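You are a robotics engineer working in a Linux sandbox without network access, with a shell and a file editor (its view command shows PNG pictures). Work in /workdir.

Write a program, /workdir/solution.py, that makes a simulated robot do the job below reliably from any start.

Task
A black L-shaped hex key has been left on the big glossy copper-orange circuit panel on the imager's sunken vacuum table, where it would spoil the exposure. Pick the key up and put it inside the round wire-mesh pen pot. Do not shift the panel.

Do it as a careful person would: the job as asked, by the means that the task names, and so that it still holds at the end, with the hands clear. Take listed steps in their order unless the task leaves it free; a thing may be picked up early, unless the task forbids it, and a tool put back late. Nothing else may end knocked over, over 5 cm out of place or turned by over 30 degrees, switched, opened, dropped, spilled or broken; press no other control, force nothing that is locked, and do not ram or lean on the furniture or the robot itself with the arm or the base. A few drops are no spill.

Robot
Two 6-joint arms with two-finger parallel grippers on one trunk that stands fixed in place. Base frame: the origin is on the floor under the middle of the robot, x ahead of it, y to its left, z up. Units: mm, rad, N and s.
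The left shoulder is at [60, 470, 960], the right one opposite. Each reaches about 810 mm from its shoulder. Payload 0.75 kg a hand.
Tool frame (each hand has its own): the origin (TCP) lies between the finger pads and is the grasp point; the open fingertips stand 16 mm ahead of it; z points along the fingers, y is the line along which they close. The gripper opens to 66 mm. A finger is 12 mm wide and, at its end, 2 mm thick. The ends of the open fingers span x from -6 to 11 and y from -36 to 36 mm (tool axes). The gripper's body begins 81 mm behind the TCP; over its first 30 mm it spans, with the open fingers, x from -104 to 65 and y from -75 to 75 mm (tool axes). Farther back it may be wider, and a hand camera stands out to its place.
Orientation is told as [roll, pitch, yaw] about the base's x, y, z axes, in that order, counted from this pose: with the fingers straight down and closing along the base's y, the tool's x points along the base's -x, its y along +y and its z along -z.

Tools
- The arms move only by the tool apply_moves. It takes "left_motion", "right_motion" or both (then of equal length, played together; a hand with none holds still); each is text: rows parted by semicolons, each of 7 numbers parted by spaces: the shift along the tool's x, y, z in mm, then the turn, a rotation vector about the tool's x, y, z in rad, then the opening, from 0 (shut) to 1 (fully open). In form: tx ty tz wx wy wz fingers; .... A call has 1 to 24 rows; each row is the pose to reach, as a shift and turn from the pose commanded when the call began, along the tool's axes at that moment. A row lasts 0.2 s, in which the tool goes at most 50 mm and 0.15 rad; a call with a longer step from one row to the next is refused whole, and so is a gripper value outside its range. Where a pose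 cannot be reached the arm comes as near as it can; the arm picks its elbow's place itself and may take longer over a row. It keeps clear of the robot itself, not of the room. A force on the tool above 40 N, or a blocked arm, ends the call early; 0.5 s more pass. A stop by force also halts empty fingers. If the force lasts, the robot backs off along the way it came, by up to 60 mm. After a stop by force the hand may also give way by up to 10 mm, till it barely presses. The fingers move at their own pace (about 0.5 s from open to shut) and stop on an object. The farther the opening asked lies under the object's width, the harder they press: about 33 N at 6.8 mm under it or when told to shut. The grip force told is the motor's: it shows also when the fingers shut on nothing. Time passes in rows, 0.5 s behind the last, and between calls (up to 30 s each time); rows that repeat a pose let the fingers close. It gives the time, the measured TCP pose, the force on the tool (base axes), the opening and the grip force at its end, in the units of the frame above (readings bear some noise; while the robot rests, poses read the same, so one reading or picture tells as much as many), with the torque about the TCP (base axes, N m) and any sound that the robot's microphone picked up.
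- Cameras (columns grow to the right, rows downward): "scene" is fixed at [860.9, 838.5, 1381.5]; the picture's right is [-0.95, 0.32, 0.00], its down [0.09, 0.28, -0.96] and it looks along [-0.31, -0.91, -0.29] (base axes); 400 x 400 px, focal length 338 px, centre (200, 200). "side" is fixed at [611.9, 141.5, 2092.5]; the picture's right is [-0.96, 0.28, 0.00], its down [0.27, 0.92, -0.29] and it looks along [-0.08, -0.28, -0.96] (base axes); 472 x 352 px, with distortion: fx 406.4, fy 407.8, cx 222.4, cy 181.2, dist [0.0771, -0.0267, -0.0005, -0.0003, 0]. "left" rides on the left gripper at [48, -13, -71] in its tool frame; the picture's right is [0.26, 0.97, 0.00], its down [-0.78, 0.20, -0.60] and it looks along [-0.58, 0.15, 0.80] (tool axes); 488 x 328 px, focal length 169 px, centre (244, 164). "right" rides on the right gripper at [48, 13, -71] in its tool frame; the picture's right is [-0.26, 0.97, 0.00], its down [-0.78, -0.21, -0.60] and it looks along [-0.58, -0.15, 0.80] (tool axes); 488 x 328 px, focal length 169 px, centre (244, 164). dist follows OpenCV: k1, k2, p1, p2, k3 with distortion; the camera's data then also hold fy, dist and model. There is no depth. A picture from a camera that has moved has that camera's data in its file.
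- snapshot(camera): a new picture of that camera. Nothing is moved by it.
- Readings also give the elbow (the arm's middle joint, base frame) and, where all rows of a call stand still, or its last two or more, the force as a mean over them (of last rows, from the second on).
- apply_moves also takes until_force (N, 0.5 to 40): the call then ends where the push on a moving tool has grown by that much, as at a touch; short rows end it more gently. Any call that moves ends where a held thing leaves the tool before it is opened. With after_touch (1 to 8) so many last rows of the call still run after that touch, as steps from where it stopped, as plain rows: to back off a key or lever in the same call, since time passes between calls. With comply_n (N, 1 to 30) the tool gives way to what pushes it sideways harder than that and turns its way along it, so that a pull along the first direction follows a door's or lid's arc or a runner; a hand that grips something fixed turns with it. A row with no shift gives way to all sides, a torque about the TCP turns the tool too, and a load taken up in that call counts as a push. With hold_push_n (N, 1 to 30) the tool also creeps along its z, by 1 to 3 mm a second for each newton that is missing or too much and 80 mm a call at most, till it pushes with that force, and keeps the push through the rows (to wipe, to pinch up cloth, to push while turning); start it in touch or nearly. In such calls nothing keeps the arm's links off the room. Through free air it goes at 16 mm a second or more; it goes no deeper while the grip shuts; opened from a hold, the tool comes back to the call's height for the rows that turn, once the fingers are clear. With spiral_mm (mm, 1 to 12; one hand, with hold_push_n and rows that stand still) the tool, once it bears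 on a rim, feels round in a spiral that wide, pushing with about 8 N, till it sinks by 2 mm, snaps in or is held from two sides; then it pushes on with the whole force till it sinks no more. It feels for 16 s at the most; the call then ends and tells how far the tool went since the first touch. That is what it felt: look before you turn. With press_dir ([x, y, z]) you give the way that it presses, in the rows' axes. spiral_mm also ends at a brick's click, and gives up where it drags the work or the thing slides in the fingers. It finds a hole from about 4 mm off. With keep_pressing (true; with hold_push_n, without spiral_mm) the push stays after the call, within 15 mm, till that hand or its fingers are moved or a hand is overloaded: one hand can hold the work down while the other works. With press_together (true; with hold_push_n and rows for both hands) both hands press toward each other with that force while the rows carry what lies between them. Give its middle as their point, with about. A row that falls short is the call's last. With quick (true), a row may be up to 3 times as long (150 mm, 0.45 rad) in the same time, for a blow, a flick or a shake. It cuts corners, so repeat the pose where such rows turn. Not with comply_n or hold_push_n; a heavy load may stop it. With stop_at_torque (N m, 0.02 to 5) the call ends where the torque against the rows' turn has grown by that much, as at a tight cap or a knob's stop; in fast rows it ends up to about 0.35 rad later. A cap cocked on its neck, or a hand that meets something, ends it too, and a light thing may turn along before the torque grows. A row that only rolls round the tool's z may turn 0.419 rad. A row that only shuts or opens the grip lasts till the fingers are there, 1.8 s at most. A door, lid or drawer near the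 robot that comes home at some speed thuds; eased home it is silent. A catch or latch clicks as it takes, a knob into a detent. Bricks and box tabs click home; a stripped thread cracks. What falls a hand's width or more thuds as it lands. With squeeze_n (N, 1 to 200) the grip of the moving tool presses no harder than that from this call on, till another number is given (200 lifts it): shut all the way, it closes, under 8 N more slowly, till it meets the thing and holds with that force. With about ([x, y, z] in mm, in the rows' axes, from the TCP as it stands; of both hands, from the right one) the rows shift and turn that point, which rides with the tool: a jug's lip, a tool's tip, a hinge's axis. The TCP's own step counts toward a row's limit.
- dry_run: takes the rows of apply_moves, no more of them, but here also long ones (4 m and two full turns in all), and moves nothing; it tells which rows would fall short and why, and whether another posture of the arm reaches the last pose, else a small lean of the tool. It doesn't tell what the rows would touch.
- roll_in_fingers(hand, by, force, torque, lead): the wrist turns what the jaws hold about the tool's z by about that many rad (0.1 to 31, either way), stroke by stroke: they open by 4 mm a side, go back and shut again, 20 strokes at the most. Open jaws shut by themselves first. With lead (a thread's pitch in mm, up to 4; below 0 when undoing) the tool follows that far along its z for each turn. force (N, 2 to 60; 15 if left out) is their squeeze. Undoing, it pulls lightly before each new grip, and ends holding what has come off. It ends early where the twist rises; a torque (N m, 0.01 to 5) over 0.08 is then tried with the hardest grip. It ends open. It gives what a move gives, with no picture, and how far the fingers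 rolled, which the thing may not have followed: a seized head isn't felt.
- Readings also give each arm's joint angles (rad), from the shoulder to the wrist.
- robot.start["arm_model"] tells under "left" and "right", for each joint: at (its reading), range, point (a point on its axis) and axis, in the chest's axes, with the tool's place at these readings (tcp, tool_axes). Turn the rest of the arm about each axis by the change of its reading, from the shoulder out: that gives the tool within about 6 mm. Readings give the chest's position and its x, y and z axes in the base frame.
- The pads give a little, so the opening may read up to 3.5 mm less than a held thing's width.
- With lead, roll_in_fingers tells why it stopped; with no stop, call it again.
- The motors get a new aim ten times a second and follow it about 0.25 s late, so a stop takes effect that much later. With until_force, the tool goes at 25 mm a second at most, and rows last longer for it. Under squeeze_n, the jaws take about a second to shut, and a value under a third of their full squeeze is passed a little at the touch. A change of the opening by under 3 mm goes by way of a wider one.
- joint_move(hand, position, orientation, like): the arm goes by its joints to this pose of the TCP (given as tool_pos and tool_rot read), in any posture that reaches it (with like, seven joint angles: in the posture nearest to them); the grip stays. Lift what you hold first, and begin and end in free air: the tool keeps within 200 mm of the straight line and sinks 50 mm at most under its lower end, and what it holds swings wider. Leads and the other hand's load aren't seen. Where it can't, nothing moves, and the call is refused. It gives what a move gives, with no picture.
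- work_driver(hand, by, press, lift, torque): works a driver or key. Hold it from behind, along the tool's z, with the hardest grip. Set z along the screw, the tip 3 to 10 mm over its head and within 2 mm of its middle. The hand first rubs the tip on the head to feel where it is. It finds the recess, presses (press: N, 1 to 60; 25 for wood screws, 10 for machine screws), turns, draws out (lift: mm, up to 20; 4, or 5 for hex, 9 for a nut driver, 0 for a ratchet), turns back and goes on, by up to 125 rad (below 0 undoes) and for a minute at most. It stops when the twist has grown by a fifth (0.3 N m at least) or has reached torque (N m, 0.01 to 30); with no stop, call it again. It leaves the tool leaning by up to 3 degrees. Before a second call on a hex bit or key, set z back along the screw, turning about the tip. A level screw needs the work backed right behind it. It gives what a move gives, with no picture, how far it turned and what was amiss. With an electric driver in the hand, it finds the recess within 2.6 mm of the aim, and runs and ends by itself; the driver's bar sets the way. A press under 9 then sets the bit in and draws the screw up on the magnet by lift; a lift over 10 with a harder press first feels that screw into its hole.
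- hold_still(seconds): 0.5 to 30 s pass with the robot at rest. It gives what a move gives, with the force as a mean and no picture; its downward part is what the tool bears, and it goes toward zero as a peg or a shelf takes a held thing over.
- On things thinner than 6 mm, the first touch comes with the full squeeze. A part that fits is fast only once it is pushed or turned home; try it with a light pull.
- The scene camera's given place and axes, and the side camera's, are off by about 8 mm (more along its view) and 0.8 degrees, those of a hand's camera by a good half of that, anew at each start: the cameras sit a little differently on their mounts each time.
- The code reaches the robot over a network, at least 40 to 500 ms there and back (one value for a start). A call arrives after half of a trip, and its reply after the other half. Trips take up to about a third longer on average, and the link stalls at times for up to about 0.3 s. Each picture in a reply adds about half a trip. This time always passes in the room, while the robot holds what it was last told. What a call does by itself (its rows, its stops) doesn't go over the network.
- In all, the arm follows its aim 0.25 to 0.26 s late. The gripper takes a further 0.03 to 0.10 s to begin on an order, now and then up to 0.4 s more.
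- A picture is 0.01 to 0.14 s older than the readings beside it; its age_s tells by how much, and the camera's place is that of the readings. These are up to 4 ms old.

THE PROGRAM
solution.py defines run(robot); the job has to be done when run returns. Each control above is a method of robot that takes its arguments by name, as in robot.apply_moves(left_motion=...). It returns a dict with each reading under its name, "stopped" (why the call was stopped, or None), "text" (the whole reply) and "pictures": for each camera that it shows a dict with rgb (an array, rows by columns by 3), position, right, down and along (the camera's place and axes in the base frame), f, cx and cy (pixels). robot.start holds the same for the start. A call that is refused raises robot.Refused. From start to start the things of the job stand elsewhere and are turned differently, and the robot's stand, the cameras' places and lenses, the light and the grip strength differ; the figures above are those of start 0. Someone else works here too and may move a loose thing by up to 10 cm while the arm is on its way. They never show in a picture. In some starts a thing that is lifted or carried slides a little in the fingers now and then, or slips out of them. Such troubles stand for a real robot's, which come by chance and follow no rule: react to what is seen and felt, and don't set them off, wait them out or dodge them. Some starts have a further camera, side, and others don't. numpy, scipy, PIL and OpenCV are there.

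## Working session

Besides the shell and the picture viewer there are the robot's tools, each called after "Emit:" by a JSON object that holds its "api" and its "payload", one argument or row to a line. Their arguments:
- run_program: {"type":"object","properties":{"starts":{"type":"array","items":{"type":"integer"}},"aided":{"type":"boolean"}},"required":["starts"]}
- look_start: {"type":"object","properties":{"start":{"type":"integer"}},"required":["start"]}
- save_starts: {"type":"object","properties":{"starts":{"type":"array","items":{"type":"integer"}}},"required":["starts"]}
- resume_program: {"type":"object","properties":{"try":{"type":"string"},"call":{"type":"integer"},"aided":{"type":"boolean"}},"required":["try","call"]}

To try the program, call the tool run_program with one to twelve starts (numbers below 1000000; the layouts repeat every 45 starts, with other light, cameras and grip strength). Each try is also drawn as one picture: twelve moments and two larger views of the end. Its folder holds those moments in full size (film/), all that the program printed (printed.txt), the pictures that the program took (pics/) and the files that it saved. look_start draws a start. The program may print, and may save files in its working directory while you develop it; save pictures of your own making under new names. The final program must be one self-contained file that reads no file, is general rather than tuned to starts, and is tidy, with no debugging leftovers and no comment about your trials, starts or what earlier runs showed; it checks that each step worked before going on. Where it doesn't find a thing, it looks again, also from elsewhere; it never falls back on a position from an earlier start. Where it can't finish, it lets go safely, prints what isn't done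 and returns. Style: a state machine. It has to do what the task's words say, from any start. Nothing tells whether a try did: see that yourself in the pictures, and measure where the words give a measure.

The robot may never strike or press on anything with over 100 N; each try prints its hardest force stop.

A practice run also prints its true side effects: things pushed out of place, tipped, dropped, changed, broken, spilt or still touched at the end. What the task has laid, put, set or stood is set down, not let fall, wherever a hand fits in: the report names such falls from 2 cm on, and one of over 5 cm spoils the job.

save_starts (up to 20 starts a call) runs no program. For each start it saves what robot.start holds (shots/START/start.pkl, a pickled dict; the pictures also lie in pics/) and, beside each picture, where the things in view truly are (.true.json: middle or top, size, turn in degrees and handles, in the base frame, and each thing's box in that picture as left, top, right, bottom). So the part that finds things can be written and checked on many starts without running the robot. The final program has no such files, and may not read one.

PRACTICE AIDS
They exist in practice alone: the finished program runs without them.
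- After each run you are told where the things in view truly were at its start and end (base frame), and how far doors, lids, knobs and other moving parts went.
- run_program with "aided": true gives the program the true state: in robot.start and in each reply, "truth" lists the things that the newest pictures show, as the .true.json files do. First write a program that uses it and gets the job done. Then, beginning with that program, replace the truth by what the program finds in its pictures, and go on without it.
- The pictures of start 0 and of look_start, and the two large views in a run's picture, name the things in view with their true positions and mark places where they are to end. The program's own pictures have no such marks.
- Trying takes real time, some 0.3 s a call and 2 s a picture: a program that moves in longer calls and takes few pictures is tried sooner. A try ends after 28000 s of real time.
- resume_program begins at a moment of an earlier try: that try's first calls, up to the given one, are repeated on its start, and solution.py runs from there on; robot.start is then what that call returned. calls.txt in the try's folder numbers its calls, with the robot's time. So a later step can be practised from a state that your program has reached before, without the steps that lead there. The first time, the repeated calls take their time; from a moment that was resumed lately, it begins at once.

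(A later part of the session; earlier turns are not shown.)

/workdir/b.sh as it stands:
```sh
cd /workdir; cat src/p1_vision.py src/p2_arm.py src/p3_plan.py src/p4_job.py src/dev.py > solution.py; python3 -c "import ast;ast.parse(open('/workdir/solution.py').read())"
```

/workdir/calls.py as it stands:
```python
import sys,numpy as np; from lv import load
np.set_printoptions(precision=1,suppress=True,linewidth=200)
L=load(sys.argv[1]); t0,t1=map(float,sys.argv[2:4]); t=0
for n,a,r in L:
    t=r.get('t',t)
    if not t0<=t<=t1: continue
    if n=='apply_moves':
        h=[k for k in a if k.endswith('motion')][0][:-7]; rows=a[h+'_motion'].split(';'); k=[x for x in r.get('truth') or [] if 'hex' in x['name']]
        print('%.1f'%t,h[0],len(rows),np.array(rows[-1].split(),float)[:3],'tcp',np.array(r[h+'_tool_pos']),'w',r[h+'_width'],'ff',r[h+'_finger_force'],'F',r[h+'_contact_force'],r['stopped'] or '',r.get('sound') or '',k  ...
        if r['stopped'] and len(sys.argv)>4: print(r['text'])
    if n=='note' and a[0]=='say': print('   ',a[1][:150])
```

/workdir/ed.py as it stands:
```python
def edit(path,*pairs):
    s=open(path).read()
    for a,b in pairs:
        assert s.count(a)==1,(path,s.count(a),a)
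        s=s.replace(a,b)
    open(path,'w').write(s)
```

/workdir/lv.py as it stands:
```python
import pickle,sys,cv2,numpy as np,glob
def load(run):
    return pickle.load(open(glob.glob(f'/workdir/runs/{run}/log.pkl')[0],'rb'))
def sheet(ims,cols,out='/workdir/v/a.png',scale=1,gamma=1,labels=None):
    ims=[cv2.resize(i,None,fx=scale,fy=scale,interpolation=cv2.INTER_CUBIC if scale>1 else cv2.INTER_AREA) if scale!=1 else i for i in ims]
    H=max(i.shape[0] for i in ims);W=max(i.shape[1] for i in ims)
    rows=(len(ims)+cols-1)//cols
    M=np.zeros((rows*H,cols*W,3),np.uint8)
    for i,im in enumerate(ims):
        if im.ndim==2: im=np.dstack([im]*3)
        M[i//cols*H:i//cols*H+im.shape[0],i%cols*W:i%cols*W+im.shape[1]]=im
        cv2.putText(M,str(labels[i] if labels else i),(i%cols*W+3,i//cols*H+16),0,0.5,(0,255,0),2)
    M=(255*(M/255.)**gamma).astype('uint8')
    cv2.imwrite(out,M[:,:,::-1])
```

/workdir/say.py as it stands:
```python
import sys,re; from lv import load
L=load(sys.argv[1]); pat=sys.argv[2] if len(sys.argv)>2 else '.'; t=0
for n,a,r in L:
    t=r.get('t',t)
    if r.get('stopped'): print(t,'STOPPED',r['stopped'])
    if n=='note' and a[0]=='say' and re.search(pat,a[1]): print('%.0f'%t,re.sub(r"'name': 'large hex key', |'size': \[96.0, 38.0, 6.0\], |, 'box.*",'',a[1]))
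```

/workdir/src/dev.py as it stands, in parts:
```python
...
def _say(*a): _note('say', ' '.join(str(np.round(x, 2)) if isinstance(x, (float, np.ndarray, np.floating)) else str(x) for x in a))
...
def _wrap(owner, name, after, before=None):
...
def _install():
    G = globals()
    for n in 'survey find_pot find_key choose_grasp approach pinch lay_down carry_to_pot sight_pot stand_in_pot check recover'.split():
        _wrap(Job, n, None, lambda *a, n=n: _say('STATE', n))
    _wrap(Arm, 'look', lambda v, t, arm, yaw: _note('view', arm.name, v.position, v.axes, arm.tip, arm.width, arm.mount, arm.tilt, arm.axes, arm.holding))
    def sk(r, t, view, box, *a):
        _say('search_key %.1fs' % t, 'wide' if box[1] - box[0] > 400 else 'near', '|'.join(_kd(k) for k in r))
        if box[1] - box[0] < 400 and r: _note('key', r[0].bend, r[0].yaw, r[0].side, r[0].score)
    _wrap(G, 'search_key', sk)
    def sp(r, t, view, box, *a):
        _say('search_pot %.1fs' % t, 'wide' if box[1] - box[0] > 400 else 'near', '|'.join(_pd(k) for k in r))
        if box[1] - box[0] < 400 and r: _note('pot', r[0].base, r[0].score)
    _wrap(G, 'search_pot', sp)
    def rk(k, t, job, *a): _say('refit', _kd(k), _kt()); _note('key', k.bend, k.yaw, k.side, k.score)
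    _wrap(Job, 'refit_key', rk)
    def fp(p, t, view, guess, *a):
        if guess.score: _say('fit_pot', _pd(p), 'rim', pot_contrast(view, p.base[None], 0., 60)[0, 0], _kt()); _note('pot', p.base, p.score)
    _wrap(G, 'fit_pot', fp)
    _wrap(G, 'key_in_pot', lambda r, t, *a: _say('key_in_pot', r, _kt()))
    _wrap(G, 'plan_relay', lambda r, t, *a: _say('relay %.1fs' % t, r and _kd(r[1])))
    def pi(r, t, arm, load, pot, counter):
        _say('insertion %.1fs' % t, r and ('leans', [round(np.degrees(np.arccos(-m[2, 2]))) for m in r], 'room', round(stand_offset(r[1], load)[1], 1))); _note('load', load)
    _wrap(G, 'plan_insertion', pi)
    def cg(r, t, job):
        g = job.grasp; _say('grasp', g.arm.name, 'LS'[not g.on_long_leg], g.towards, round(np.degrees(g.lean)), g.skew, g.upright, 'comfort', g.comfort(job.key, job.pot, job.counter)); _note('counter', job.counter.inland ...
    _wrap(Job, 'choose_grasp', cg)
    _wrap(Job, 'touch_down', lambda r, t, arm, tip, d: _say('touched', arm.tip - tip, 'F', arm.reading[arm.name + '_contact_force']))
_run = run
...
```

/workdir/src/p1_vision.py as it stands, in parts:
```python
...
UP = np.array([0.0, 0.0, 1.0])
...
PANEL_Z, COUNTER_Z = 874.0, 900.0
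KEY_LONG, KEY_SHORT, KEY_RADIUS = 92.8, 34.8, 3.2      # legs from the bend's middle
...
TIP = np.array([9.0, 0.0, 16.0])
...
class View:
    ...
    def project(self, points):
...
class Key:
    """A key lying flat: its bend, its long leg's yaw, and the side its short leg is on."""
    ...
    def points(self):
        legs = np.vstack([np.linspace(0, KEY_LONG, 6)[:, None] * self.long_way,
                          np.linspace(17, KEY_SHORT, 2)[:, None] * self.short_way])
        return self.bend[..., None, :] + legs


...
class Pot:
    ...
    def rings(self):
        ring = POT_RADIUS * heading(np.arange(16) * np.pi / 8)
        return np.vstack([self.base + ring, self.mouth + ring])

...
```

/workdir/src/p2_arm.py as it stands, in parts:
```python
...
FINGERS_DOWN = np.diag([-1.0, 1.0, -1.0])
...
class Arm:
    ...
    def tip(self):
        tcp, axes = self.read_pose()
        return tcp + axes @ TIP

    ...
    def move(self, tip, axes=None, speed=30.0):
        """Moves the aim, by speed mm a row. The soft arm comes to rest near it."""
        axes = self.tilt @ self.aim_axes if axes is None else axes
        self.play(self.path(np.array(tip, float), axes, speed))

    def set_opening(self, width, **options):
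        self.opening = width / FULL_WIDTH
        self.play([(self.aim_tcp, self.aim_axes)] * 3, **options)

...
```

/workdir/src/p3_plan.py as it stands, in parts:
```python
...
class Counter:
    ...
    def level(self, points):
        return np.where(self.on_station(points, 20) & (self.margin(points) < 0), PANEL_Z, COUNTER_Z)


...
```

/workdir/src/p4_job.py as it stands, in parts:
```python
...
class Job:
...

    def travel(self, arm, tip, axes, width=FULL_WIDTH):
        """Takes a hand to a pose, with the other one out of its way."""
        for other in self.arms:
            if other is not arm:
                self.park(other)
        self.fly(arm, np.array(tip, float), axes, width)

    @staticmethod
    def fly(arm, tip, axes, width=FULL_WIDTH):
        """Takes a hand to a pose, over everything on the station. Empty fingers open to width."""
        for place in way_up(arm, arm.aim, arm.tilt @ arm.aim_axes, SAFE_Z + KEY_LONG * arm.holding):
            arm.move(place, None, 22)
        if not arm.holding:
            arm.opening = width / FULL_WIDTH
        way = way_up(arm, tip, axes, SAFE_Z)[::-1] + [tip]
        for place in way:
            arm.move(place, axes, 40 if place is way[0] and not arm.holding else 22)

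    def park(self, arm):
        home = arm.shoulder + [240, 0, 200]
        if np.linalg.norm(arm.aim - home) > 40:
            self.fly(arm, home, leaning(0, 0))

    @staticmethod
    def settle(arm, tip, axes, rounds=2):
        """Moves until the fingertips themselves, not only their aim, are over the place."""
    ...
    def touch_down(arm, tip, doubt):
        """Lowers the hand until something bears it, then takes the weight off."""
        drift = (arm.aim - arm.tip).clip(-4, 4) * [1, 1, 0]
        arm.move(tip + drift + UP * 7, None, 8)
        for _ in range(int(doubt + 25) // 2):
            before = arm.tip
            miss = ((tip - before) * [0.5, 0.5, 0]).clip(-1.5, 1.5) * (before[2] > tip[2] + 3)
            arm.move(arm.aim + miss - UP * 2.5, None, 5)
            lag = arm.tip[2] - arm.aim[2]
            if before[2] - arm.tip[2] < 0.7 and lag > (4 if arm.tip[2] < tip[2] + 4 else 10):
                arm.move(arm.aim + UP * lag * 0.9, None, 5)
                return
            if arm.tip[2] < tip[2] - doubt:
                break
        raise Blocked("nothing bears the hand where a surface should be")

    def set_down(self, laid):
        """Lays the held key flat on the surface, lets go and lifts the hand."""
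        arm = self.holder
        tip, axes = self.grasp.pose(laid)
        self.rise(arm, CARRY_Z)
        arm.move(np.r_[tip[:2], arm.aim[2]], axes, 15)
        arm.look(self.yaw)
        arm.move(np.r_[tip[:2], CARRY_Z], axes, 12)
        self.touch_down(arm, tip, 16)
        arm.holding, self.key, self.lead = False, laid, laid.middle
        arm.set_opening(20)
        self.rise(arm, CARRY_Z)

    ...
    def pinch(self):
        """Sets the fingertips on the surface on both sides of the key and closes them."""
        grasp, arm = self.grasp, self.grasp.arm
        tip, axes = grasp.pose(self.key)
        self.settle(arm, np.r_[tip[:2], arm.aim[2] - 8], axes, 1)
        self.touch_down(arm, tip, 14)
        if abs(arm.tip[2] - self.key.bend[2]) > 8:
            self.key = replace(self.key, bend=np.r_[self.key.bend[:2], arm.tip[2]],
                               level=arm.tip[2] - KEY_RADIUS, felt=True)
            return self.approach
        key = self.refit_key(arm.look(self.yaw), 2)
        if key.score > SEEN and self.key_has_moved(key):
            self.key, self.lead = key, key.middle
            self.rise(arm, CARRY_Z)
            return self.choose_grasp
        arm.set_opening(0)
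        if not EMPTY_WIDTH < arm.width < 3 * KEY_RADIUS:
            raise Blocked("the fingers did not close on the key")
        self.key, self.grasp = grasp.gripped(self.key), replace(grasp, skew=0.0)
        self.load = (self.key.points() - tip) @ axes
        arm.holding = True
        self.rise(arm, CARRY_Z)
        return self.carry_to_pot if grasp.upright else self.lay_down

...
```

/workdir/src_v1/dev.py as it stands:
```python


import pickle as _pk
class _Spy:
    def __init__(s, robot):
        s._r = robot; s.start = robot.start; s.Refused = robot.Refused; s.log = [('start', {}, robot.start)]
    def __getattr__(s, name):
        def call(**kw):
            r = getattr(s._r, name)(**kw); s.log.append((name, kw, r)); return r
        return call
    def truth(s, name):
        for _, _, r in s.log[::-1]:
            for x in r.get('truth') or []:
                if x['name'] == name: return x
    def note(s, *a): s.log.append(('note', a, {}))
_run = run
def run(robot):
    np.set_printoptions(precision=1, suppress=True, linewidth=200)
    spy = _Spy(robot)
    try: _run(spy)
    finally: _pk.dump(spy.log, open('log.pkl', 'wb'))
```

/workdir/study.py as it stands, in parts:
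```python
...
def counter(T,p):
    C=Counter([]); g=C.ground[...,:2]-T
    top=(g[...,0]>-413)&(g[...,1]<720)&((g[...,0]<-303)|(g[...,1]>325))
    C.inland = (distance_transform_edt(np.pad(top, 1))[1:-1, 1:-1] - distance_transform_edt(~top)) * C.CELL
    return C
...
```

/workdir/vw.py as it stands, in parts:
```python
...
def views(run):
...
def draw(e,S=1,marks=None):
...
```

```bash
cd /workdir && python3 calls.py 010_start7 84 108 | cut -c1-200; python3 calls.py 009_start12 88 98 | cut -c1-200;  python3 calls.py 010_start3 190 208 | cut -c1-200
```

```text
85.4 r 4 [37.7  0.4 48.8] tcp [ 610.4 -161.8  980. ] w 34.0 ff 0.1 F [8.4, 6.7, 5.6]   ([647.0, -118.0, 878.0], -90.0, 0)
    refit [ 633. -166.  875.] 92 -1 s0.61 TRUE [647.0, -118.0, 878.0] yaw -90.0 tilt 0
87.9 r 5 [14.2 -4.6 55.4] tcp [ 631.1 -165.1  929. ] w 34.0 ff 0.0 F [-20.5, -12.2, -0.6]   ([647.0, -118.0, 878.0], -90.0, 0)
89.0 r 1 [-2.2 -0.8  1.6] tcp [ 633.9 -165.6  929. ] w 34.0 ff 0.0 F [-21.9, -13.7, -1.2]   ([647.0, -118.0, 878.0], -90.0, 0)
    refit [ 628. -164.  877.] 91 -1 s0.60 TRUE [647.0, -118.0, 878.0] yaw -90.0 tilt 0
90.8 r 1 [ 4.7  2.4 -5.7] tcp [ 630.8 -165.2  924.1] w 34.0 ff 0.1 F [11.0, 6.9, 1.3]   ([647.0, -118.0, 878.0], -90.0, 0)
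    refit [ 632. -166.  874.] 92 -1 s0.64 TRUE [647.0, -118.0, 878.0] yaw -90.0 tilt 0
    STATE pinch
92.6 r 2 [-12.4  -1.2  19.4] tcp [ 647.8 -163.7  922.7] w 34.0 ff 0.1 F [-23.7, -15.3, -2.8]   ([647.0, -118.0, 878.0], -90.0, 0)
93.7 r 1 [-2.4 -1.4  1.8] tcp [ 651.8 -164.5  923.2] w 34.0 ff 0.0 F [-23.1, -15.7, -2.1]   ([647.0, -118.0, 878.0], -90.0, 0)
95.5 r 5 [16.9 -0.  21. ] tcp [ 653.  -163.9  901. ] w 34.0 ff 0.0 F [4.7, 1.8, 5.7]   ([647.0, -118.0, 878.0], -90.0, 0)
96.6 r 1 [ 2.4 -0.5  1.3] tcp [ 651.8 -164.8  896.4] w 34.0 ff 0.1 F [5.9, 4.3, 6.2]   ([647.0, -118.0, 878.0], -90.0, 0)
97.7 r 1 [ 1.9 -0.   1.7] tcp [ 651.2 -165.4  893.1] w 34.0 ff 0.1 F [6.3, 4.2, 4.8]   ([647.0, -118.0, 878.0], -90.0, 0)
98.7 r 1 [1.6 0.3 1.9] tcp [ 651.9 -165.   892.8] w 34.0 ff 0.0 F [7.2, 4.5, 5.9]   ([647.0, -118.0, 878.0], -90.0, 0)
99.8 r 1 [-2.3 -0.  -3. ] tcp [ 652.  -165.   892.7] w 34.0 ff 0.2 F [2.1, 1.3, 3.9]   ([647.0, -118.0, 878.0], -90.0, 0)
    touched [ 1.3 -0.1  3.6] F [2.1, 1.3, 3.9]
    refit [ 636. -165.  872.] 93 -1 s0.55 TRUE [647.0, -118.0, 878.0] yaw -90.0 tilt 0
102.1 r 3 [0. 0. 0.] tcp [ 653.6 -167.6  892.5] w 4.9 ff 26.7 F [16.6, 8.6, 6.6]   ([646.0, -122.0, 878.0], -87.0, 0)
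104.7 r 9 [-45.3  -0.9 -60.6] tcp [ 650.6 -168.   937.9] w 4.9 ff 27.2 F [-2.1, -1.1, -8.8]   ([643.0, -123.0, 922.0], -88.0, 3)
106.0 r 2 [ -7.3  -2.3 -17.4] tcp [ 646.9 -170.   956.6] w 4.9 ff 27.2 F [4.3, 2.3, -7.0]   ([640.0, -125.0, 941.0], -88.0, 3)
    STATE lay_down
88.5 r 1 [ 1.2 -0.   2.2] tcp [ 600.6 -165.   895.8] w 34.0 ff 0.0 F [3.8, 3.4, 5.2]   ([597.0, -125.0, 878.0], -90.0, 0)
89.5 r 1 [ 1.2 -0.   2.2] tcp [ 600.8 -165.   894.9] w 34.2 ff 0.3 F [8.4, 6.5, 8.7]   ([597.0, -125.0, 878.0], -90.0, 0)
90.5 r 1 [ 1.2 -0.   2.2] tcp [ 601.2 -164.7  894.9] w 34.2 ff 0.4 F [6.8, 4.9, 9.1]   ([597.0, -125.0, 878.0], -90.0, 0)
91.7 r 2 [-3.   0.1 -5.2] tcp [ 601.1 -164.8  894.9] w 33.8 ff 0.0 F [-1.9, -2.4, 1.5]   ([597.0, -125.0, 878.0], -90.0, 0)
    touched [1.3 0.  1.1] F [-1.9, -2.4, 1.5]
    search_key 0.9s near [ 584. -168.  871.] 91 -1 s0.42|[ 623. -168.  867.] 96 +1 s0.32|[ 586. -142.  868.] 91 +1 s0.27|[ 578. -165.  876.] 355 +1 s0.18|
    refit [ 584. -168.  871.] 91 -1 s0.42 TRUE [597.0, -125.0, 878.0] yaw -90.0 tilt 0
94.8 r 3 [0. 0. 0.] tcp [ 601.  -165.5  895. ] w 4.8 ff 32.8 F [1.3, -0.2, 3.8]   ([597.0, -125.0, 878.0], -90.0, 0)
97.5 r 9 [-36.2   0.6 -63.8] tcp [ 598.9 -166.1  941.6] w 4.8 ff 33.3 F [0.3, 1.0, -7.5]   ([594.0, -125.0, 923.0], -90.0, 3)
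191.8 l 5 [-16.5   7.4  16.2] tcp [ 498.   102.2 1012.8] w 4.8 ff 33.6 F [5.4, -1.7, 5.1]   ([490.0, 91.0, 970.0], 47.0, 81)
192.6 l 1 [-1.9  0.4  1.6] tcp [ 497.2  102.5 1009.2] w 4.8 ff 32.7 F [4.1, -2.9, 5.9]   ([489.0, 91.0, 967.0], 47.0, 81)
193.4 l 1 [-1.8 -0.   1.8] tcp [ 497.4  102.5 1008. ] w 4.8 ff 32.9 F [4.5, -2.4, 5.3]   ([490.0, 91.0, 966.0], 46.0, 81)
194.2 l 1 [-1.8  0.1  1.8] tcp [ 497.6  102.1 1007.7] w 4.8 ff 32.8 F [2.8, -2.2, 5.8]   ([490.0, 91.0, 966.0], 45.0, 81)
195.1 l 1 [-2.   0.2  1.7] tcp [ 497.   102.7 1005.5] w 4.8 ff 32.9 F [2.1, -2.6, 5.2]   ([489.0, 91.0, 963.0], 45.0, 81)
195.9 l 1 [-1.7 -0.1  1.9] tcp [ 497.5  102.1 1004.5] w 4.8 ff 32.4 F [1.0, -1.3, 6.6]   ([490.0, 91.0, 962.0], 45.0, 81)
196.7 l 1 [-1.5  0.5  1.9] tcp [ 497.3  102.7 1002.1] w 4.8 ff 33.4 F [1.8, -1.2, 6.6]   ([490.0, 91.0, 960.0], 45.0, 81)
197.5 l 1 [-1.5  0.5  1.9] tcp [498.  102.2 999.1] w 4.8 ff 33.1 F [1.2, -1.6, 6.5]   ([490.0, 91.0, 957.0], 45.0, 81)
198.3 l 1 [-1.5  0.5  1.9] tcp [497.8 102.4 997.3] w 4.8 ff 32.9 F [1.3, -1.9, 5.2]   ([490.0, 91.0, 955.0], 45.0, 81)
199.2 l 1 [-1.5  0.5  1.9] tcp [498.2 102.4 996.6] w 4.8 ff 33.0 F [1.3, -0.3, 8.0]   ([491.0, 91.0, 955.0], 44.0, 82)
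200.2 l 2 [ 5.4 -1.8 -6.9] tcp [497.7 103.2 996.5] w 4.8 ff 33.3 F [-9.6, 4.5, -2.2]   ([489.0, 91.0, 955.0], 47.0, 81)
    touched [-0.4 -0.1 -5.8] F [-9.6, 4.5, -2.2]
202.0 l 3 [0. 0. 0.] tcp [497.7 104.1 997.5] w 11.7 ff 0.1 F [-9.4, 6.8, -2.3]   ([490.0, 88.0, 952.0], 84.0, 78)
204.4 l 9 [ 47.7 -16.  -60.5] tcp [ 500.3  102.7 1061. ] w 11.7 ff 0.1 F [-3.4, 2.5, -7.4]   ([490.0, 88.0, 952.0], 84.0, 78)
    STATE check
205.2 l 1 [ 11.6  -3.9 -14.8] tcp [ 500.   103.1 1081.3] w 11.7 ff 0.2 F [-5.3, 3.1, -8.0]   ([490.0, 88.0, 952.0], 84.0, 78)
```

```bash
cd /workdir && grep -nE ' (9[5-9]|10[0-3])\.[0-9]' runs/010_start7/calls.txt | cut -c1-150 | head -14; cat > src/e4.py <<'E'

def run(robot):
    h='right'; r=robot.start
    def axes(r): return Rotation.from_euler('xyz',r[h+'_tool_rot']).as_matrix()@FINGERS_DOWN
    R=axes(r); p0=np.array(r[h+'_tool_pos'])+R@TIP
    def step(dz,op=34/66):
        r=robot.apply_moves(right_motion='%f %f %f 0 0 0 %f'%(*(UP*dz@R),op))
        print(dz,(np.array(r[h+'_tool_pos'])+axes(r)@TIP-p0).round(1),r[h+'_contact_force'],r[h+'_width'],[(x['centre'],x['yaw']) for x in r['truth'] if x['name'] in('circuit panel','large hex key')])
    for i in range(14): step(2.5)
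    for i in range(16): step(-2.5)
E
cat src/p1_vision.py src/p2_arm.py src/e4.py > solution.py
```

```text
44:44 95.5 s apply_moves
45:45 96.6 s apply_moves
46:46 97.7 s apply_moves
47:47 98.7 s apply_moves
48:48 99.8 s apply_moves
49:49 100.2 s snapshot
50:50 102.1 s apply_moves
```

Emit:
{"api": "resume_program", "payload": {
  "try": "010_start7",
  "call": 48,
  "aided": true
}}

```text
start 7: the program ran to its end; ended at 131 s after 30 calls; force stops 0; side effects: panel is still touched; picture: runs/011_start7/film.png
truly, at the start (base frame, mm): large hex key middle [647.0, -118.0, 878.0], turned -90.0 degrees; pen pot middle [631.0, 131.0, 950.0], turned 138.0 degrees; circuit panel middle [791.0, -248.0, 874.0], turned -90.0 degrees; panel cleaner switch middle [-31.0, 680.0, 1008.0], turned to 0.0 degrees (shut 0.0, open 60.0)
truly, at the end (base frame, mm): large hex key middle [647.0, -118.0, 878.0], turned -90.0 degrees; pen pot middle [631.0, 131.0, 950.0], turned 138.0 degrees; circuit panel middle [791.0, -248.0, 874.0], turned -90.0 degrees; vacuum table middle [813.0, -225.0, 851.0], slid to 0.0 (shut 0.0, open 760.0); panel cleaner switch middle [-31.0, 680.0, 1008.0], turned to 0.0 degrees (shut 0.0, open 60.0)
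truly, parts that move: panel cleaner switch turns from 0 (shut) to 60 (open) degrees: 0 at the start, 0 to 0 on the way, 0 at the end; vacuum switch turns from 0 (shut) to 90 (open) degrees: 0 at the start, 0 to 0 on the way, 0 at the end; vacuum table slides from 0 (shut) to 760 (open) mm: 0 at the start, 0 to 0 on the way, 0 at the end
118.0, 878.0], -90.0), ([791.0, -248.0, 874.0], -90.0)]
2.5 [-3.9 -2.1  4.7] [-10.9, -7.3, -5.8] 34.0 [([647.0, -118.0, 878.0], -90.0), ([791.0, -248.0, 874.0], -90.0)]
2.5 [-3.8 -2.   6.3] [-9.7, -5.5, -5.2] 34.0 [([647.0, -118.0, 878.0], -90.0), ([791.0, -248.0, 874.0], -90.0)]
2.5 [-4.  -2.2  7.5] [-9.3, -6.8, -6.3] 34.0 [([647.0, -118.0, 878.0], -90.0), ([791.0, -248.0, 874.0], -90.0)]
2.5 [-4.3 -2.4  9. ] [-8.6, -6.9, -5.6] 34.0 [([647.0, -118.0, 878.0], -90.0), ([791.0, -248.0, 874.0], -90.0)]
2.5 [-3.3 -2.2 12.9] [-9.8, -7.5, -5.1] 34.0 [([647.0, -118.0, 878.0], -90.0), ([791.0, -248.0, 874.0], -90.0)]
2.5 [-3.6 -2.1 13.6] [-7.4, -6.2, -6.6] 34.0 [([647.0, -118.0, 878.0], -90.0), ([791.0, -248.0, 874.0], -90.0)]
-2.5 [-3.4 -1.9 14.1] [4.9, 2.9, -0.9] 34.0 [([647.0, -118.0, 878.0], -90.0), ([791.0, -248.0, 874.0], -90.0)]
-2.5 [-2.7 -1.4 15. ] [10.5, 7.3, 0.5] 34.0 [([647.0, -118.0, 878.0], -90.0), ([791.0, -248.0, 874.0], -90.0)]
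-2.5 [-2.  -0.7 15.5] [17.5, 11.5, 2.2] 34.0 [([647.0, -118.0, 878.0], -90.0), ([791.0, -248.0, 874.0], -90.0)]
-2.5 [-2.5 -1.  12.3] [17.2, 11.8, 2.4] 34.0 [([647.0, -118.0, 878.0], -90.0), ([791.0, -248.0, 874.0], -90.0)]
-2.5 [-2.1 -0.7 12.2] [16.4, 10.3, 1.7] 34.0 [([647.0, -118.0, 878.0], -90.0), ([791.0, -248.0, 874.0], -90.0)]
-2.5 [-2.3 -0.9 10.2] [4.5, 3.2, 1.1] 34.0 [([647.0, -118.0, 878.0], -90.0), ([791.0, -248.0, 874.0], -90.0)]
-2.5 [-2.  -0.7  9.5] [14.3, 8.8, 4.0] 34.0 [([647.0, -118.0, 878.0], -90.0), ([791.0, -248.0, 874.0], -90.0)]
-2.5 [-2.5 -1.   6.8] [2.1, 1.7, -0.4] 34.0 [([647.0, -118.0, 878.0], -90.0), ([791.0, -248.0, 874.0], -90.0)]
-2.5 [-2.  -0.5  7.2] [7.1, 4.0, 2.6] 34.0 [([647.0, -118.0, 878.0], -90.0), ([791.0, -248.0, 874.0], -90.0)]
-2.5 [-1.5 -0.2  6.3] [9.4, 7.5, 3.1] 34.0 [([647.0, -118.0, 878.0], -90.0), ([791.0, -248.0, 874.0], -90.0)]
-2.5 [-1.2 -0.   6.2] [6.9, 5.0, 4.5] 34.0 [([647.0, -118.0, 878.0], -90.0), ([791.0, -248.0, 874.0], -90.0)]
-2.5 [-1.9 -0.9  2.3] [10.4, 5.6, 3.7] 34.0 [([647.0, -118.0, 878.0], -90.0), ([791.0, -248.0, 874.0], -90.0)]
-2.5 [-1.6 -0.5  1.7] [6.2, 4.0, 3.2] 34.0 [([647.0, -118.0, 878.0], -90.0), ([791.0, -248.0, 874.0], -90.0)]
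-2.5 [-1.2 -0.4  1. ] [5.4, 3.8, 5.0] 34.0 [([647.0, -118.0, 878.0], -90.0), ([791.0, -248.0, 874.0], -90.0)]
-2.5 [-0.6 -0.1  0.8] [5.3, 3.6, 5.0] 34.0 [([647.0, -118.0, 878.0], -90.0), ([791.0, -248.0, 874.0], -90.0)]
-2.5 [-0.1 -0.2  0. ] [7.0, 4.6, 6.2] 34.0 [([647.0, -118.0, 878.0], -90.0), ([791.0, -248.0, 874.0], -90.0)]
```

```bash
cd /workdir && cut -c1-50 runs/011_start7/printed.txt | head -12; cat > touch.py <<'E'
from lv import *
import glob
from scipy.spatial.transform import Rotation as Ro
np.set_printoptions(precision=1,suppress=True,linewidth=200)
FD=np.diag([-1.,1,-1]);TIP=np.array([9,0,16.])
for p in sorted(x for pat in sys.argv[1:] for x in glob.glob('runs/%s/log.pkl'%pat)):
    run=p.split('/')[1]; L=load(run); Z=[]; st=''; pend=None
    for n,a,r in L:
        if n=='apply_moves':
            h=[k for k in a if k.endswith('motion')][0][:-7]; tip=r[h+'_tool_pos']+Ro.from_euler('xyz',r[h+'_tool_rot']).as_matrix()@FD@TIP
            Z.append((tip,np.array(r[h+'_contact_force'])))
            if pend and float(a[h+'_motion'].split()[-1])==0:
                print(run[4:],h[0],'z',np.array([z[0][2]-Z[-2][0][2] for z in Z[-7:-1]]),'Fz',np.array([z[1][2] for z in Z[-5:-1]]),'close',Z[-1][0]-Z[-2][0],Z[-1][1]-Z[-2][1],pend); pend=None
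        if n=='note' and a[0]=='say':
            if a[1].startswith('STATE'): st=a[1][6:]
            if a[1].startswith('touched') and st=='pinch': pend=a[1].split(' F')[0][8:]
E
python3 touch.py '009*' '010*'
```

```text
2.5 [-0.2 -0.3 -0.1] [-4.5, -2.9, 0.8] 33.8 [([647
2.5 [-0.8 -0.9 -0.2] [-0.5, -0.1, 0.4] 33.8 [([647
2.5 [-1.9 -1.5 -0. ] [-10.5, -7.6, -2.3] 34.0 [([6
2.5 [-2.7 -1.5 -0. ] [-10.0, -7.7, -3.0] 34.0 [([6
2.5 [-3.  -1.5  1.5] [-15.8, -9.9, -4.1] 34.0 [([6
2.5 [-3.3 -1.8  2.6] [-14.9, -10.4, -3.5] 34.0 [([
2.5 [-3.5 -1.9  3.3] [-13.8, -7.7, -5.3] 34.0 [([6
2.5 [-3.7 -2.   4.3] [-11.6, -8.2, -5.1] 34.0 [([6
2.5 [-3.9 -2.1  4.7] [-10.9, -7.3, -5.8] 34.0 [([6
2.5 [-3.8 -2.   6.3] [-9.7, -5.5, -5.2] 34.0 [([64
2.5 [-4.  -2.2  7.5] [-9.3, -6.8, -6.3] 34.0 [([64
2.5 [-4.3 -2.4  9. ] [-8.6, -6.9, -5.6] 34.0 [([64
start0 r z [6.  4.5 2.  0.1 0.  0. ] Fz [ 6.2  7.5 12.   3.3] close [-1.1 -0.4  0. ] [-3.5 -2.1 -0.5] [ 1.8  1.1 -1.4]
start0 l z [ 7.9  3.2  2.5  0.1 -0.1  0. ] Fz [ 5.2  5.4  7.  -0.2] close [ 2.3  1.4 -0.1] [10.2 -7.2  2.2] [-0.6 -1.1  3.3]
start1 r z [-0.1 -0.2 -0.1 -0.1 -0.1  0. ] Fz [14.4 13.8 15.6  3.3] close [-1.9  1.2 -0.1] [-3.5 -1.9 -0.3] [ 0.6 -0.5  4.5]
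start1 r z [ 1.2 -0.2 -0.4 -0.3 -0.3  0. ] Fz [11.9 12.9 14.8  4.2] close [-3.8  0.4 -0.2] [2.4 1.2 1.7] [0.4 0.9 6. ]
start1 l z [6.6 4.9 2.3 0.2 0.  0. ] Fz [ 6.2  5.7 10.4  0. ] close [-0.7  0.4  0.1] [ 2.  -3.7  1.4] [-0.8 -0.7  2.7]
start12 r z [ 2.8  1.3  0.9 -0.   0.   0. ] Fz [5.2 8.7 9.1 1.5] close [-0.1 -0.7  0.1] [3.2 2.2 2.3] [1.3 0.  1.1]
start12 l z [ 4.8  0.5  0.6 -0.   0.   0. ] Fz [ 5.4  5.8  6.8 -0.1] close [ 1.9  1.6 -0.3] [ 6.9 -6.3  2. ] [-0.7 -1.6  5.3]
start24 r z [ 3.4  0.1  0.1  0.  -0.1  0. ] Fz [ 7.  11.4 12.2  2.4] close [-1.1 -4.6  0.1] [-10.4  -6.1  -1.3] [ 1.2 -1.   6.2]
start24 l z [17.   0.2  0.   0.1  0.   0. ] Fz [10.7 11.1  9.8  6.1] close [-4.6 -0.8 -0. ] [-4.6  7.3  1. ] [ 1.1 -1.9  3.7]
start6 r z [ 3.9  2.1  1.  -0.5 -0.5  0. ] Fz [ 5.9 12.2 13.3 -0.4] close [-1.3 -0.8 -0.2] [-5.  -0.8  0.1] [ 0.6 -0.2  3.4]
start6 l z [ 5.8  3.8  3.   0.3 -0.1  0. ] Fz [ 5.4  5.3  7.6 -0.2] close [ 1.5  1.4 -0.2] [ 3.9 -4.3  0.4] [-0.7 -0.5  2.6]
start6 r z [20.  11.8 11.4  0.2  0.4  0. ] Fz [-4.9 26.4 27.2 -2.2] close [-1.4 -0.7 -0.3] [-2.2 -4.6 -1. ] [-0.1  0.1 35.9]
start7 r z [ 8.9  5.3 -0.1 -0.1 -0.   0. ] Fz [5.6 7.  7.4 2.2] close [-0.4 -1.8 -0.1] [-12.3  -8.6  -1.6] [ 1.4 -0.3  2.8]
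start7 l z [ 1.4 -0.1 -0.1 -0.   0.   0. ] Fz [10.5 11.3 11.6  3.2] close [-1.3  0.3  0.3] [ 6.6 -6.6  3.7] [-0.  -2.   3.5]
start2 r z [ 0.6  0.4 -0.  -0.1 -0.1  0. ] Fz [ 8.5 10.7 11.1  1.8] close [-0.8 -0.5 -0. ] [17.1 11.   4.1] [ 0.8 -1.3  4.3]
start2 r z [6.  4.1 1.9 0.6 0.1 0. ] Fz [ 6.1  7.1 11.  -1.4] close [-0.4 -1.  -0.1] [-1.8 -0.5  2.2] [-0.5  0.1  2.8]
start2 l z [ 2.9  1.6  1.   0.1 -0.1  0. ] Fz [ 4.7  6.9 10.7  0.9] close [ 0.7  1.4 -0.3] [ 7.1 -7.4  3. ] [ 1.1 -0.5  3.5]
start3 r z [20.1  0.7 -0.1 -0.3 -0.3  0. ] Fz [ 8.4 10.4  9.8  6.6] close [-2.6  4.7 -0.2] [-4.4 -0.9 -0.8] [2.5 0.6 3.8]
start3 l z [ 6.4  3.8  1.5  0.  -0.   0. ] Fz [ 7.1  7.1 10.  -0.4] close [ 0.2  0.4 -0. ] [ 4.8 -8.2  3.5] [-0.7 -0.1  4.2]
start4 r z [5.5 4.3 1.6 0.  0.  0. ] Fz [5.1 7.2 9.7 1.7] close [ 0.1 -1.5  0.1] [2.2 0.3 1.6] [ 1.7 -0.1 -1.7]
start4 l z [7.7 4.6 2.4 0.1 0.1 0. ] Fz [ 5.   8.   8.5 -0.1] close [-0.6  0.8 -0.2] [0.9 0.7 0.8] [-0.1 -0.2  2.8]
start5 r z [10.9  5.7  4.6  0.5  0.3  0. ] Fz [ 5.6  5.7  6.3 -0.7] close [-0.  -0.4 -0.1] [19.7  6.9  4.3] [-0.6 -0.3  0. ]
start5 l z [ 0.6  0.  -0.1 -0.1 -0.1  0. ] Fz [10.3 10.3 11.7  4.6] close [-6.  -0.5 -0.4] [-2.4  0.9  1.7] [-0.  -1.9  3.6]
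start6 r z [ 2.2  0.8 -0.1 -0.1 -0.1  0. ] Fz [11.1 13.6 15.9 -0.1] close [-0.4 -0.4 -0.1] [8.7 2.8 1.6] [-0.6  0.2  4.4]
start6 l z [ 6.9  4.8  2.2 -0.1 -0.1  0. ] Fz [ 6.6  6.8 10.2 -0.2] close [3.7 1.8 0.3] [ 5.4 -5.   0.7] [-1.5 -0.2  0.9]
start6 l z [5.2 4.6 1.6 0.2 0.  0. ] Fz [ 5.1  5.2  8.9 -0.2] close [ 2.8  1.2 -0. ] [ 5.  -4.   0.5] [-0.8 -0.   1.4]
start7 r z [30.5  8.3  3.7  0.4  0.1  0. ] Fz [6.2 4.8 5.9 3.9] close [ 1.7 -2.7 -0.2] [14.5  7.3  2.7] [ 1.3 -0.1  3.6]
start7 l z [ 2.7  0.1 -0.  -0.   0.   0. ] Fz [11.1 11.3 12.2  5. ] close [-0.1  0.6 -0.1] [ 2.5 -2.6  1.4] [ 0.6 -1.2  3.1]
start8 r z [ 3.4  3.4  1.7 -0.1  0.   0. ] Fz [5.7 6.2 7.7 1.2] close [-1.1  0.2  0.1] [-9.8 -7.5 -1. ] [1.4 0.3 1.6]
start8 l z [5.7 2.1 1.2 0.1 0.  0. ] Fz [ 4.4  4.3  7.9 -0.1] close [0.1 0.5 0.3] [ 7.9 -7.6  2.9] [-0.6 -0.6  3.8]
start9 r z [6.4 1.7 1.4 0.  0.  0. ] Fz [4.7 7.2 7.1 3.9] close [ 0.5 -1.7 -0. ] [ 0.4  1.7 -2. ] [1.4 1.3 2. ]
start9 l z [5.7 4.6 3.3 0.7 0.2 0. ] Fz [ 6.8  6.6  8.2 -0.4] close [-0.7  0.7 -0.2] [ 2.2 -0.7  1.2] [-0.3  0.4  2.5]
```

```bash
cd /workdir && python3 - <<'E'
from ed import edit
edit('src/p4_job.py',
('''        arm.move(tip + drift + UP * 7, None, 8)''','''        arm.move(tip + drift + UP * 12, None, 8)'''),
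('''(before[2] > tip[2] + 3)''','''(before[2] > tip[2] + 7)'''),
('''for _ in range(int(doubt + 25) // 2):''','''for _ in range(int(doubt + 30) // 2):'''),
('''(4 if arm.tip[2] < tip[2] + 4 else 10)''','''(4 if arm.tip[2] < tip[2] + 7 else 10)'''),
('''    def set_down(self, laid):''','''    @staticmethod
    def lift_off(arm):
        """Raises the resting fingertips by a hair, so that they cannot drag what they rest on."""
        rest = arm.tip
        for _ in range(16):
            drift = ((rest - arm.tip) * [0.5, 0.5, 0]).clip(-1.5, 1.5)
            arm.move(arm.aim + drift + UP * 2, None, 5)
            if arm.tip[2] > rest[2] + 0.5:
                return

    def set_down(self, laid):'''),
('''        arm.set_opening(0)
''','''        if self.counter.level(self.key.middle) < COUNTER_Z:
            self.lift_off(arm)
        arm.set_opening(0)
'''),
)
edit('src/dev.py',("    _wrap(Job, 'touch_down'","    _p = []\n    _wrap(Job, 'lift_off', lambda r, t, arm: _say('lifted', arm.tip - _p[-1]), lambda arm: _p.append(arm.tip))\n    _wrap(Job, 'touch_down'"))
E
bash b.sh; for s in 6 7 2 3 4 5 8 9; do echo == $s; python3 say.py 010_start$s 'STATE (car|sig|find_p|che|rec)|fit_pot|search_pot.*near|inser|key_in|EXC|grasp ' | cut -c1-90 | sed 's/TRUE.*//;s/|.*//' | tr '\n' ';'; echo; done
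```

```text
== 6
13 STATE find_pot;25 search_pot 0.5s near [476. 137. 893.] s0.76;53 grasp right L 1 19 0 False comfort 1.0;98 grasp left L -1 45 0 True comfort 1.0;128 EXC pinch Slipped();128 STATE recover;143 grasp left L -1 45 0 True comfort 1.0;173 STATE carry_to_pot;173 insertion 0.1s ('leans', [36, 36], 'room', 12.5);179 STATE sight_pot;179 insertion 0.1s ('leans', [36, 36], 'room', 12.4);182 search_pot 0.2s near [483. 131. 902.] s0.72;189 fit_pot [479. 128. 902.] s-0.19 rim 0.51 ;196 STATE check;204 search_pot 0.3s near [482. 133. 889.] s0.67;204 key_in_pot 313 ;
== 7
16 STATE find_pot;30 search_pot 0.6s near [625. 133. 899.] s0.60;36 search_pot 0.4s near [630. 130. 901.] s0.74;73 grasp right S 1 37 0 False comfort 0.49;128 grasp left L -1 45 0 True comfort 0.77;161 STATE carry_to_pot;161 insertion 0.1s ('leans', [54, 45], 'room', 8.2);171 STATE sight_pot;171 insertion 0.1s ('leans', [54, 45], 'room', 8.2);173 search_pot 0.3s near [622. 131. 910.] s0.60;186 fit_pot [621. 129. 912.] s-0.42 rim 0.28 ;186 STATE sight_pot;186 insertion 0.1s ('leans', [53, 44], 'room', 9.0);196 search_pot 0.3s near [627. 130. 907.] s0.54;209 fit_pot [628. 131. 900.] s-0.47 rim 0.34 ;223 STATE check;233 search_pot 0.3s near [628. 132. 897.] s0.66;233 key_in_pot 162 ;
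== 2
14 STATE find_pot;27 search_pot 0.4s near [445. 128. 896.] s0.67;56 grasp right S 1 40 0 False comfort 0.75;111 grasp left L -1 45 0 True comfort 0.36;126 grasp right L 1 19 0 False comfort 1.0;143 grasp right L 1 19 0 False comfort 1.0;185 grasp left L -1 45 0 True comfort 0.66;220 STATE carry_to_pot;220 insertion 0.1s ('leans', [38, 38], 'room', 13.6);227 STATE sight_pot;227 insertion 0.1s ('leans', [38, 38], 'room', 13.6);230 search_pot 0.3s near [444. 121. 890.] s0.61;241 fit_pot [444. 123. 889.] s-0.20 rim 0.49 ;253 STATE check;260 search_pot 0.2s near [449. 126. 893.] s0.60;260 key_in_pot 273 ;
== 3
12 STATE find_pot;24 search_pot 0.5s near [494. 103. 899.] s0.79;52 grasp right S 1 40 0 False comfort 0.48;98 grasp left L -1 45 0 True comfort 0.33;127 STATE carry_to_pot;127 insertion 0.2s ('leans', [38, 38], 'room', 13.6);134 STATE sight_pot;134 insertion 0.2s ('leans', [38, 38], 'room', 13.6);137 search_pot 0.4s near [496. 102. 908.] s0.60;147 fit_pot [495. 106. 906.] s-0.48 rim 0.32 ;147 STATE sight_pot;147 insertion 0.1s ('leans', [38, 38], 'room', 13.6);153 search_pot 0.3s near [497. 102. 908.] s0.74;161 fit_pot [495. 106. 906.] s-0.49 rim 0.32 ;161 STATE sight_pot;161 insertion 0.1s ('leans', [38, 38], 'room', 13.6);167 search_pot 0.3s near [497. 102. 908.] s0.73;176 fit_pot [495. 106. 907.] s-0.43 rim 0.32 ;176 STATE sight_pot;176 insertion 0.1s ('leans', [38, 38], 'room', 13.6);182 search_pot 0.3s near [498. 102. 909.] s0.71;190 fit_pot [495. 106. 907.] s-0.42 rim 0.34 ;204 STATE check;212 search_pot 0.3s near [495. 101. 894.] s0.72;212 key_in_pot 230 ;
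== 4
11 STATE find_pot;23 search_pot 0.5s near [569. 189. 900.] s0.78;56 grasp right S 1 22 0 False comfort 1.0;104 grasp left L -1 45 0 True comfort 1.0;133 STATE carry_to_pot;133 insertion 0.2s ('leans', [40, 40], 'room', 11.6);139 STATE sight_pot;139 insertion 0.2s ('leans', [40, 40], 'room', 11.6);142 search_pot 0.2s near [569. 185. 908.] s0.79;151 fit_pot [570. 181. 904.] s-0.09 rim 0.65 ;161 STATE check;169 search_pot 0.3s near [571. 189. 899.] s0.78;169 key_in_pot 67 ;171 search_pot 0.2s near [569. 187. 904.] s0.82;171 key_in_pot 129 ;
== 5
14 STATE find_pot;26 search_pot 0.4s near [508.  84. 899.] s0.62;55 grasp right L 1 25 0 False comfort 1.0;100 grasp left L -1 45 0 True comfort 1.0;131 STATE carry_to_pot;131 insertion 0.2s ('leans', [41, 41], 'room', 11.2);139 STATE sight_pot;139 insertion 0.1s ('leans', [41, 41], 'room', 11.2);141 search_pot 0.2s near [505.  79. 904.] s0.46;151 fit_pot [505.  82. 901.] s-0.14 rim 0.46 ;166 STATE check;173 search_pot 0.2s near [507.  84. 899.] s0.57;173 key_in_pot 80 ;176 search_pot 0.1s near [507.  82. 903.] s0.64;176 key_in_pot 195 ;
== 8
14 STATE find_pot;27 search_pot 0.4s near [542. 138. 903.] s0.62;57 grasp right S 1 34 0 False comfort 0.51;194 grasp left L -1 45 0 True comfort 1.0;225 STATE carry_to_pot;225 insertion 0.2s ('leans', [40, 40], 'room', 11.5);234 STATE sight_pot;234 insertion 0.1s ('leans', [40, 40], 'room', 11.5);236 search_pot 0.3s near [547. 137. 908.] s0.54;247 fit_pot [547. 140. 904.] s-0.26 rim 0.46 ;262 STATE check;271 search_pot 0.1s near [541. 139. 901.] s0.52;271 key_in_pot 180 ;
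== 9
10 STATE find_pot;22 search_pot 0.3s near [518. 213. 900.] s0.67;49 grasp right L 1 37 0 False comfort 0.85;63 grasp right L 1 46 0 False comfort 0.58;110 grasp left L -1 45 0 True comfort 1.0;141 STATE carry_to_pot;141 insertion 0.1s ('leans', [36, 36], 'room', 12.5);147 STATE sight_pot;147 insertion 0.1s ('leans', [36, 36], 'room', 12.5);150 search_pot 0.1s near [523. 214. 894.] s0.54;159 fit_pot [520. 213. 894.] s-0.37 rim 0.52 ;170 STATE check;179 search_pot 0.1s near [521. 211. 897.] s0.59;179 key_in_pot 319 ;
```

```bash
cd /workdir && export OMP_NUM_THREADS=1 && cat > p3.py <<'E'
from vw import *; import solution as S, glob
ims=[];lab=[]
for run in [p.split('/')[1] for pat in sys.argv[1:] for p in sorted(glob.glob('runs/'+pat))]:
    V=[e for e in views(run) if any(a[0]=='pot' for a in e['marks']) and 'tip' in e]
    H=[e for e in V if e['holding']]; last=[e for e in V if H and e['t']>H[-1]['t']]
    for e in H[-2:]+last[:1]:
        p=S.Pot([a for a in e['marks'] if a[0]=='pot'][0][1]); v=e['v']
        uv=v.project(p.rings()); c=np.nanmean(uv,0); r=max(np.nanmax(abs(uv-c))*1.3,30)
        M=np.array([[90/r,0,90-c[0]*90/r],[0,90/r,90-c[1]*90/r]])
        ims.append(cv2.warpAffine(draw(e) if e['holding'] else v.rgb.astype('uint8'),M,(180,180),flags=cv2.INTER_CUBIC)); lab.append('%s %.0f'%(run[9:],e['t']))
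sheet(ims,9,labels=lab)
E
python3 p3.py '010*'; python3 say.py 010_start8 | cut -c1-140 | sed -n 18,60p;
```

```text
57 STATE choose_grasp
57 relay 3.0s [ 360. -120.  903.] 91 -1 s0.00
57 grasp right S 1 34 0 False comfort 0.51
57 STATE approach
68 refit [ 592. -114.  885.] 90 -1 s0.68 TRUE [610.0, -80.0, 877.0] yaw -90.0 tilt 0
71 refit [ 596. -113.  873.] 89 -1 s0.49 TRUE [610.0, -80.0, 877.0] yaw -90.0 tilt 0
73 refit [ 597. -114.  872.] 89 -1 s0.42 TRUE [610.0, -80.0, 877.0] yaw -90.0 tilt 0
73 STATE pinch
80 touched [ 0.5  1.5 13.1] F [-7.6, -6.9, 0.4]
80 STATE approach
89 refit [ 594. -115.  883.] 90 -1 s0.57 TRUE [610.0, -80.0, 877.0] yaw -90.0 tilt 0
92 refit [ 592. -113.  883.] 89 -1 s0.47 TRUE [610.0, -80.0, 877.0] yaw -90.0 tilt 0
93 search_key 1.1s near [ 596. -114.  874.] 89 -1 s0.51|[ 630. -116.  868.] 264 -1 s0.32|[ 588. -175.  881.] 316 +1 s0.16|[576. -95. 875.] 3
93 refit [ 596. -114.  874.] 89 -1 s0.51 TRUE [610.0, -80.0, 877.0] yaw -90.0 tilt 0
93 STATE pinch
103 touched [ 1.   1.  11.3] F [3.5, 3.4, 1.8]
103 STATE approach
112 refit [ 594. -115.  883.] 90 -1 s0.57 TRUE [610.0, -80.0, 877.0] yaw -90.0 tilt 0
114 search_key 0.7s near [ 599. -114.  868.] 89 -1 s0.54|[ 597. -114.  871.] 89 -1 s0.51|[ 628. -115.  871.] 265 -1 s0.37|[ 599. -114.  869.
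114 refit [ 599. -114.  868.] 89 -1 s0.54 TRUE [610.0, -80.0, 877.0] yaw -90.0 tilt 0
117 search_key 0.7s near [ 597. -114.  872.] 89 -1 s0.37|[ 598. -113.  869.] 356 +1 s0.20|[ 652. -236.  874.] 130 +1 s0.17|[745.  39. 892.] 
117 refit [ 600. -114.  868.] 89 -1 s0.41 TRUE [610.0, -80.0, 877.0] yaw -90.0 tilt 0
117 STATE pinch
124 touched [ 2.3  1.4 17.5] F [-6.4, -4.9, 1.3]
124 STATE approach
134 refit [ 592. -114.  883.] 88 -1 s0.49 TRUE [610.0, -80.0, 877.0] yaw -90.0 tilt 0
137 search_key 0.7s near [ 601. -115.  866.] 89 -1 s0.53|[ 631. -117.  867.] 264 -1 s0.38|[ 600. -187.  876.] 316 +1 s0.25|[ 583. -260.  879
137 refit [ 601. -115.  866.] 89 -1 s0.53 TRUE [610.0, -80.0, 877.0] yaw -90.0 tilt 0
140 refit [ 602. -114.  866.] 89 -1 s0.45 TRUE [610.0, -80.0, 877.0] yaw -90.0 tilt 0
140 STATE pinch
146 touched [ 0.7 -0.2 18.9] F [-13.0, -11.7, 0.4]
146 STATE approach
156 refit [ 593. -115.  882.] 86 -1 s0.56 TRUE [610.0, -80.0, 877.0] yaw -90.0 tilt 0
158 refit [ 592. -113.  883.] 88 -1 s0.49 TRUE [610.0, -80.0, 877.0] yaw -90.0 tilt 0
160 refit [ 591. -113.  883.] 92 -1 s0.43 TRUE [610.0, -80.0, 877.0] yaw -90.0 tilt 0
160 STATE pinch
171 touched [1.4 0.3 1.6] F [-4.1, -4.5, 1.2]
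171 search_key 0.7s near [ 587. -111.  883.] 90 -1 s0.37|[ 661. -239.  871.] 131 +1 s0.31|[ 596. -113.  871.] 359 +1 s0.29|[564. -71. 880.] 
171 refit [ 588. -111.  884.] 92 -1 s0.38 TRUE [610.0, -80.0, 877.0] yaw -90.0 tilt 0
176 STATE lay_down
189 touched [ 0.2 -0.7  7.2] F [-0.8, -3.2, -0.7]
194 refit [ 365. -125.  909.] 91 -1 s0.87 TRUE [380.0, -93.0, 903.0] yaw -90.0 tilt 0
194 STATE choose_grasp
```

View /workdir/v/a.png

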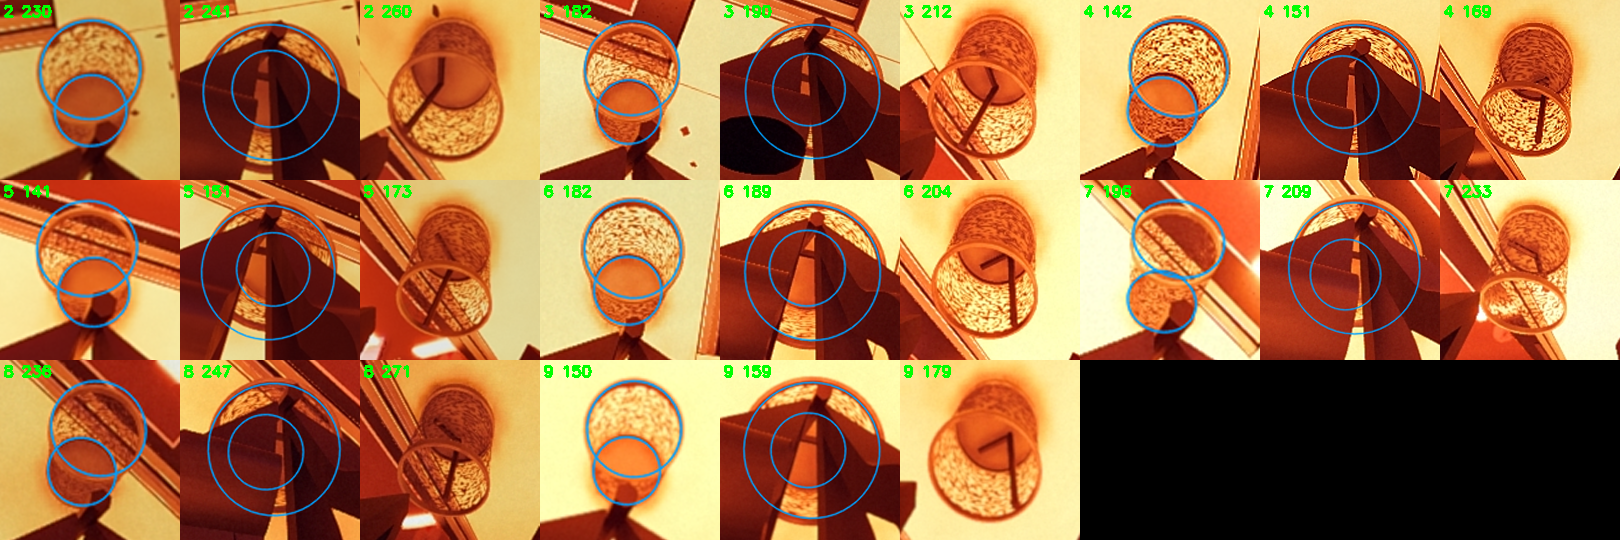

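```bash
cd /workdir && export OMP_NUM_THREADS=1 && cat > vk.py <<'E'
from vw import *
ims=[];lab=[]
for spec in sys.argv[1:]:
    run,t0,t1=spec.split(':')
    for e in views(run):
        m=[a for a in e['marks'] if a[0]=='key']
        if float(t0)<=e['t']<=float(t1) and m:
            a=m[-1]; k=Key(a[1],a[2],a[3]); v=e['v']; uv=v.project(k.points()); c=(np.nanmax(uv,0)+np.nanmin(uv,0))/2; r=max(np.nanmax(abs(uv-c))*1.3,30); s=190/r
            M=np.array([[s,0,190-c[0]*s],[0,s,120-c[1]*s]]); im=cv2.warpAffine(v.rgb.astype('uint8'),M,(380,240),flags=cv2.INTER_CUBIC)
            P=np.array([k.bend+k.long_way*KEY_LONG,k.bend,k.bend+k.short_way*KEY_SHORT]); q=(v.project(P)-c)*s+[190,120]
            cv2.polylines(im,[(q*8).astype(np.int32)],False,(0,255,255),1,cv2.LINE_AA,3)
            ims.append(im); lab.append('%s %.0f z%.0f s%.2f'%(run[9:],e['t'],k.bend[2],a[4]))
sheet(ims,4,labels=lab)
E
python3 vk.py 010_start8:66:94 010_start8:136:172
```

```text
(no output)
```

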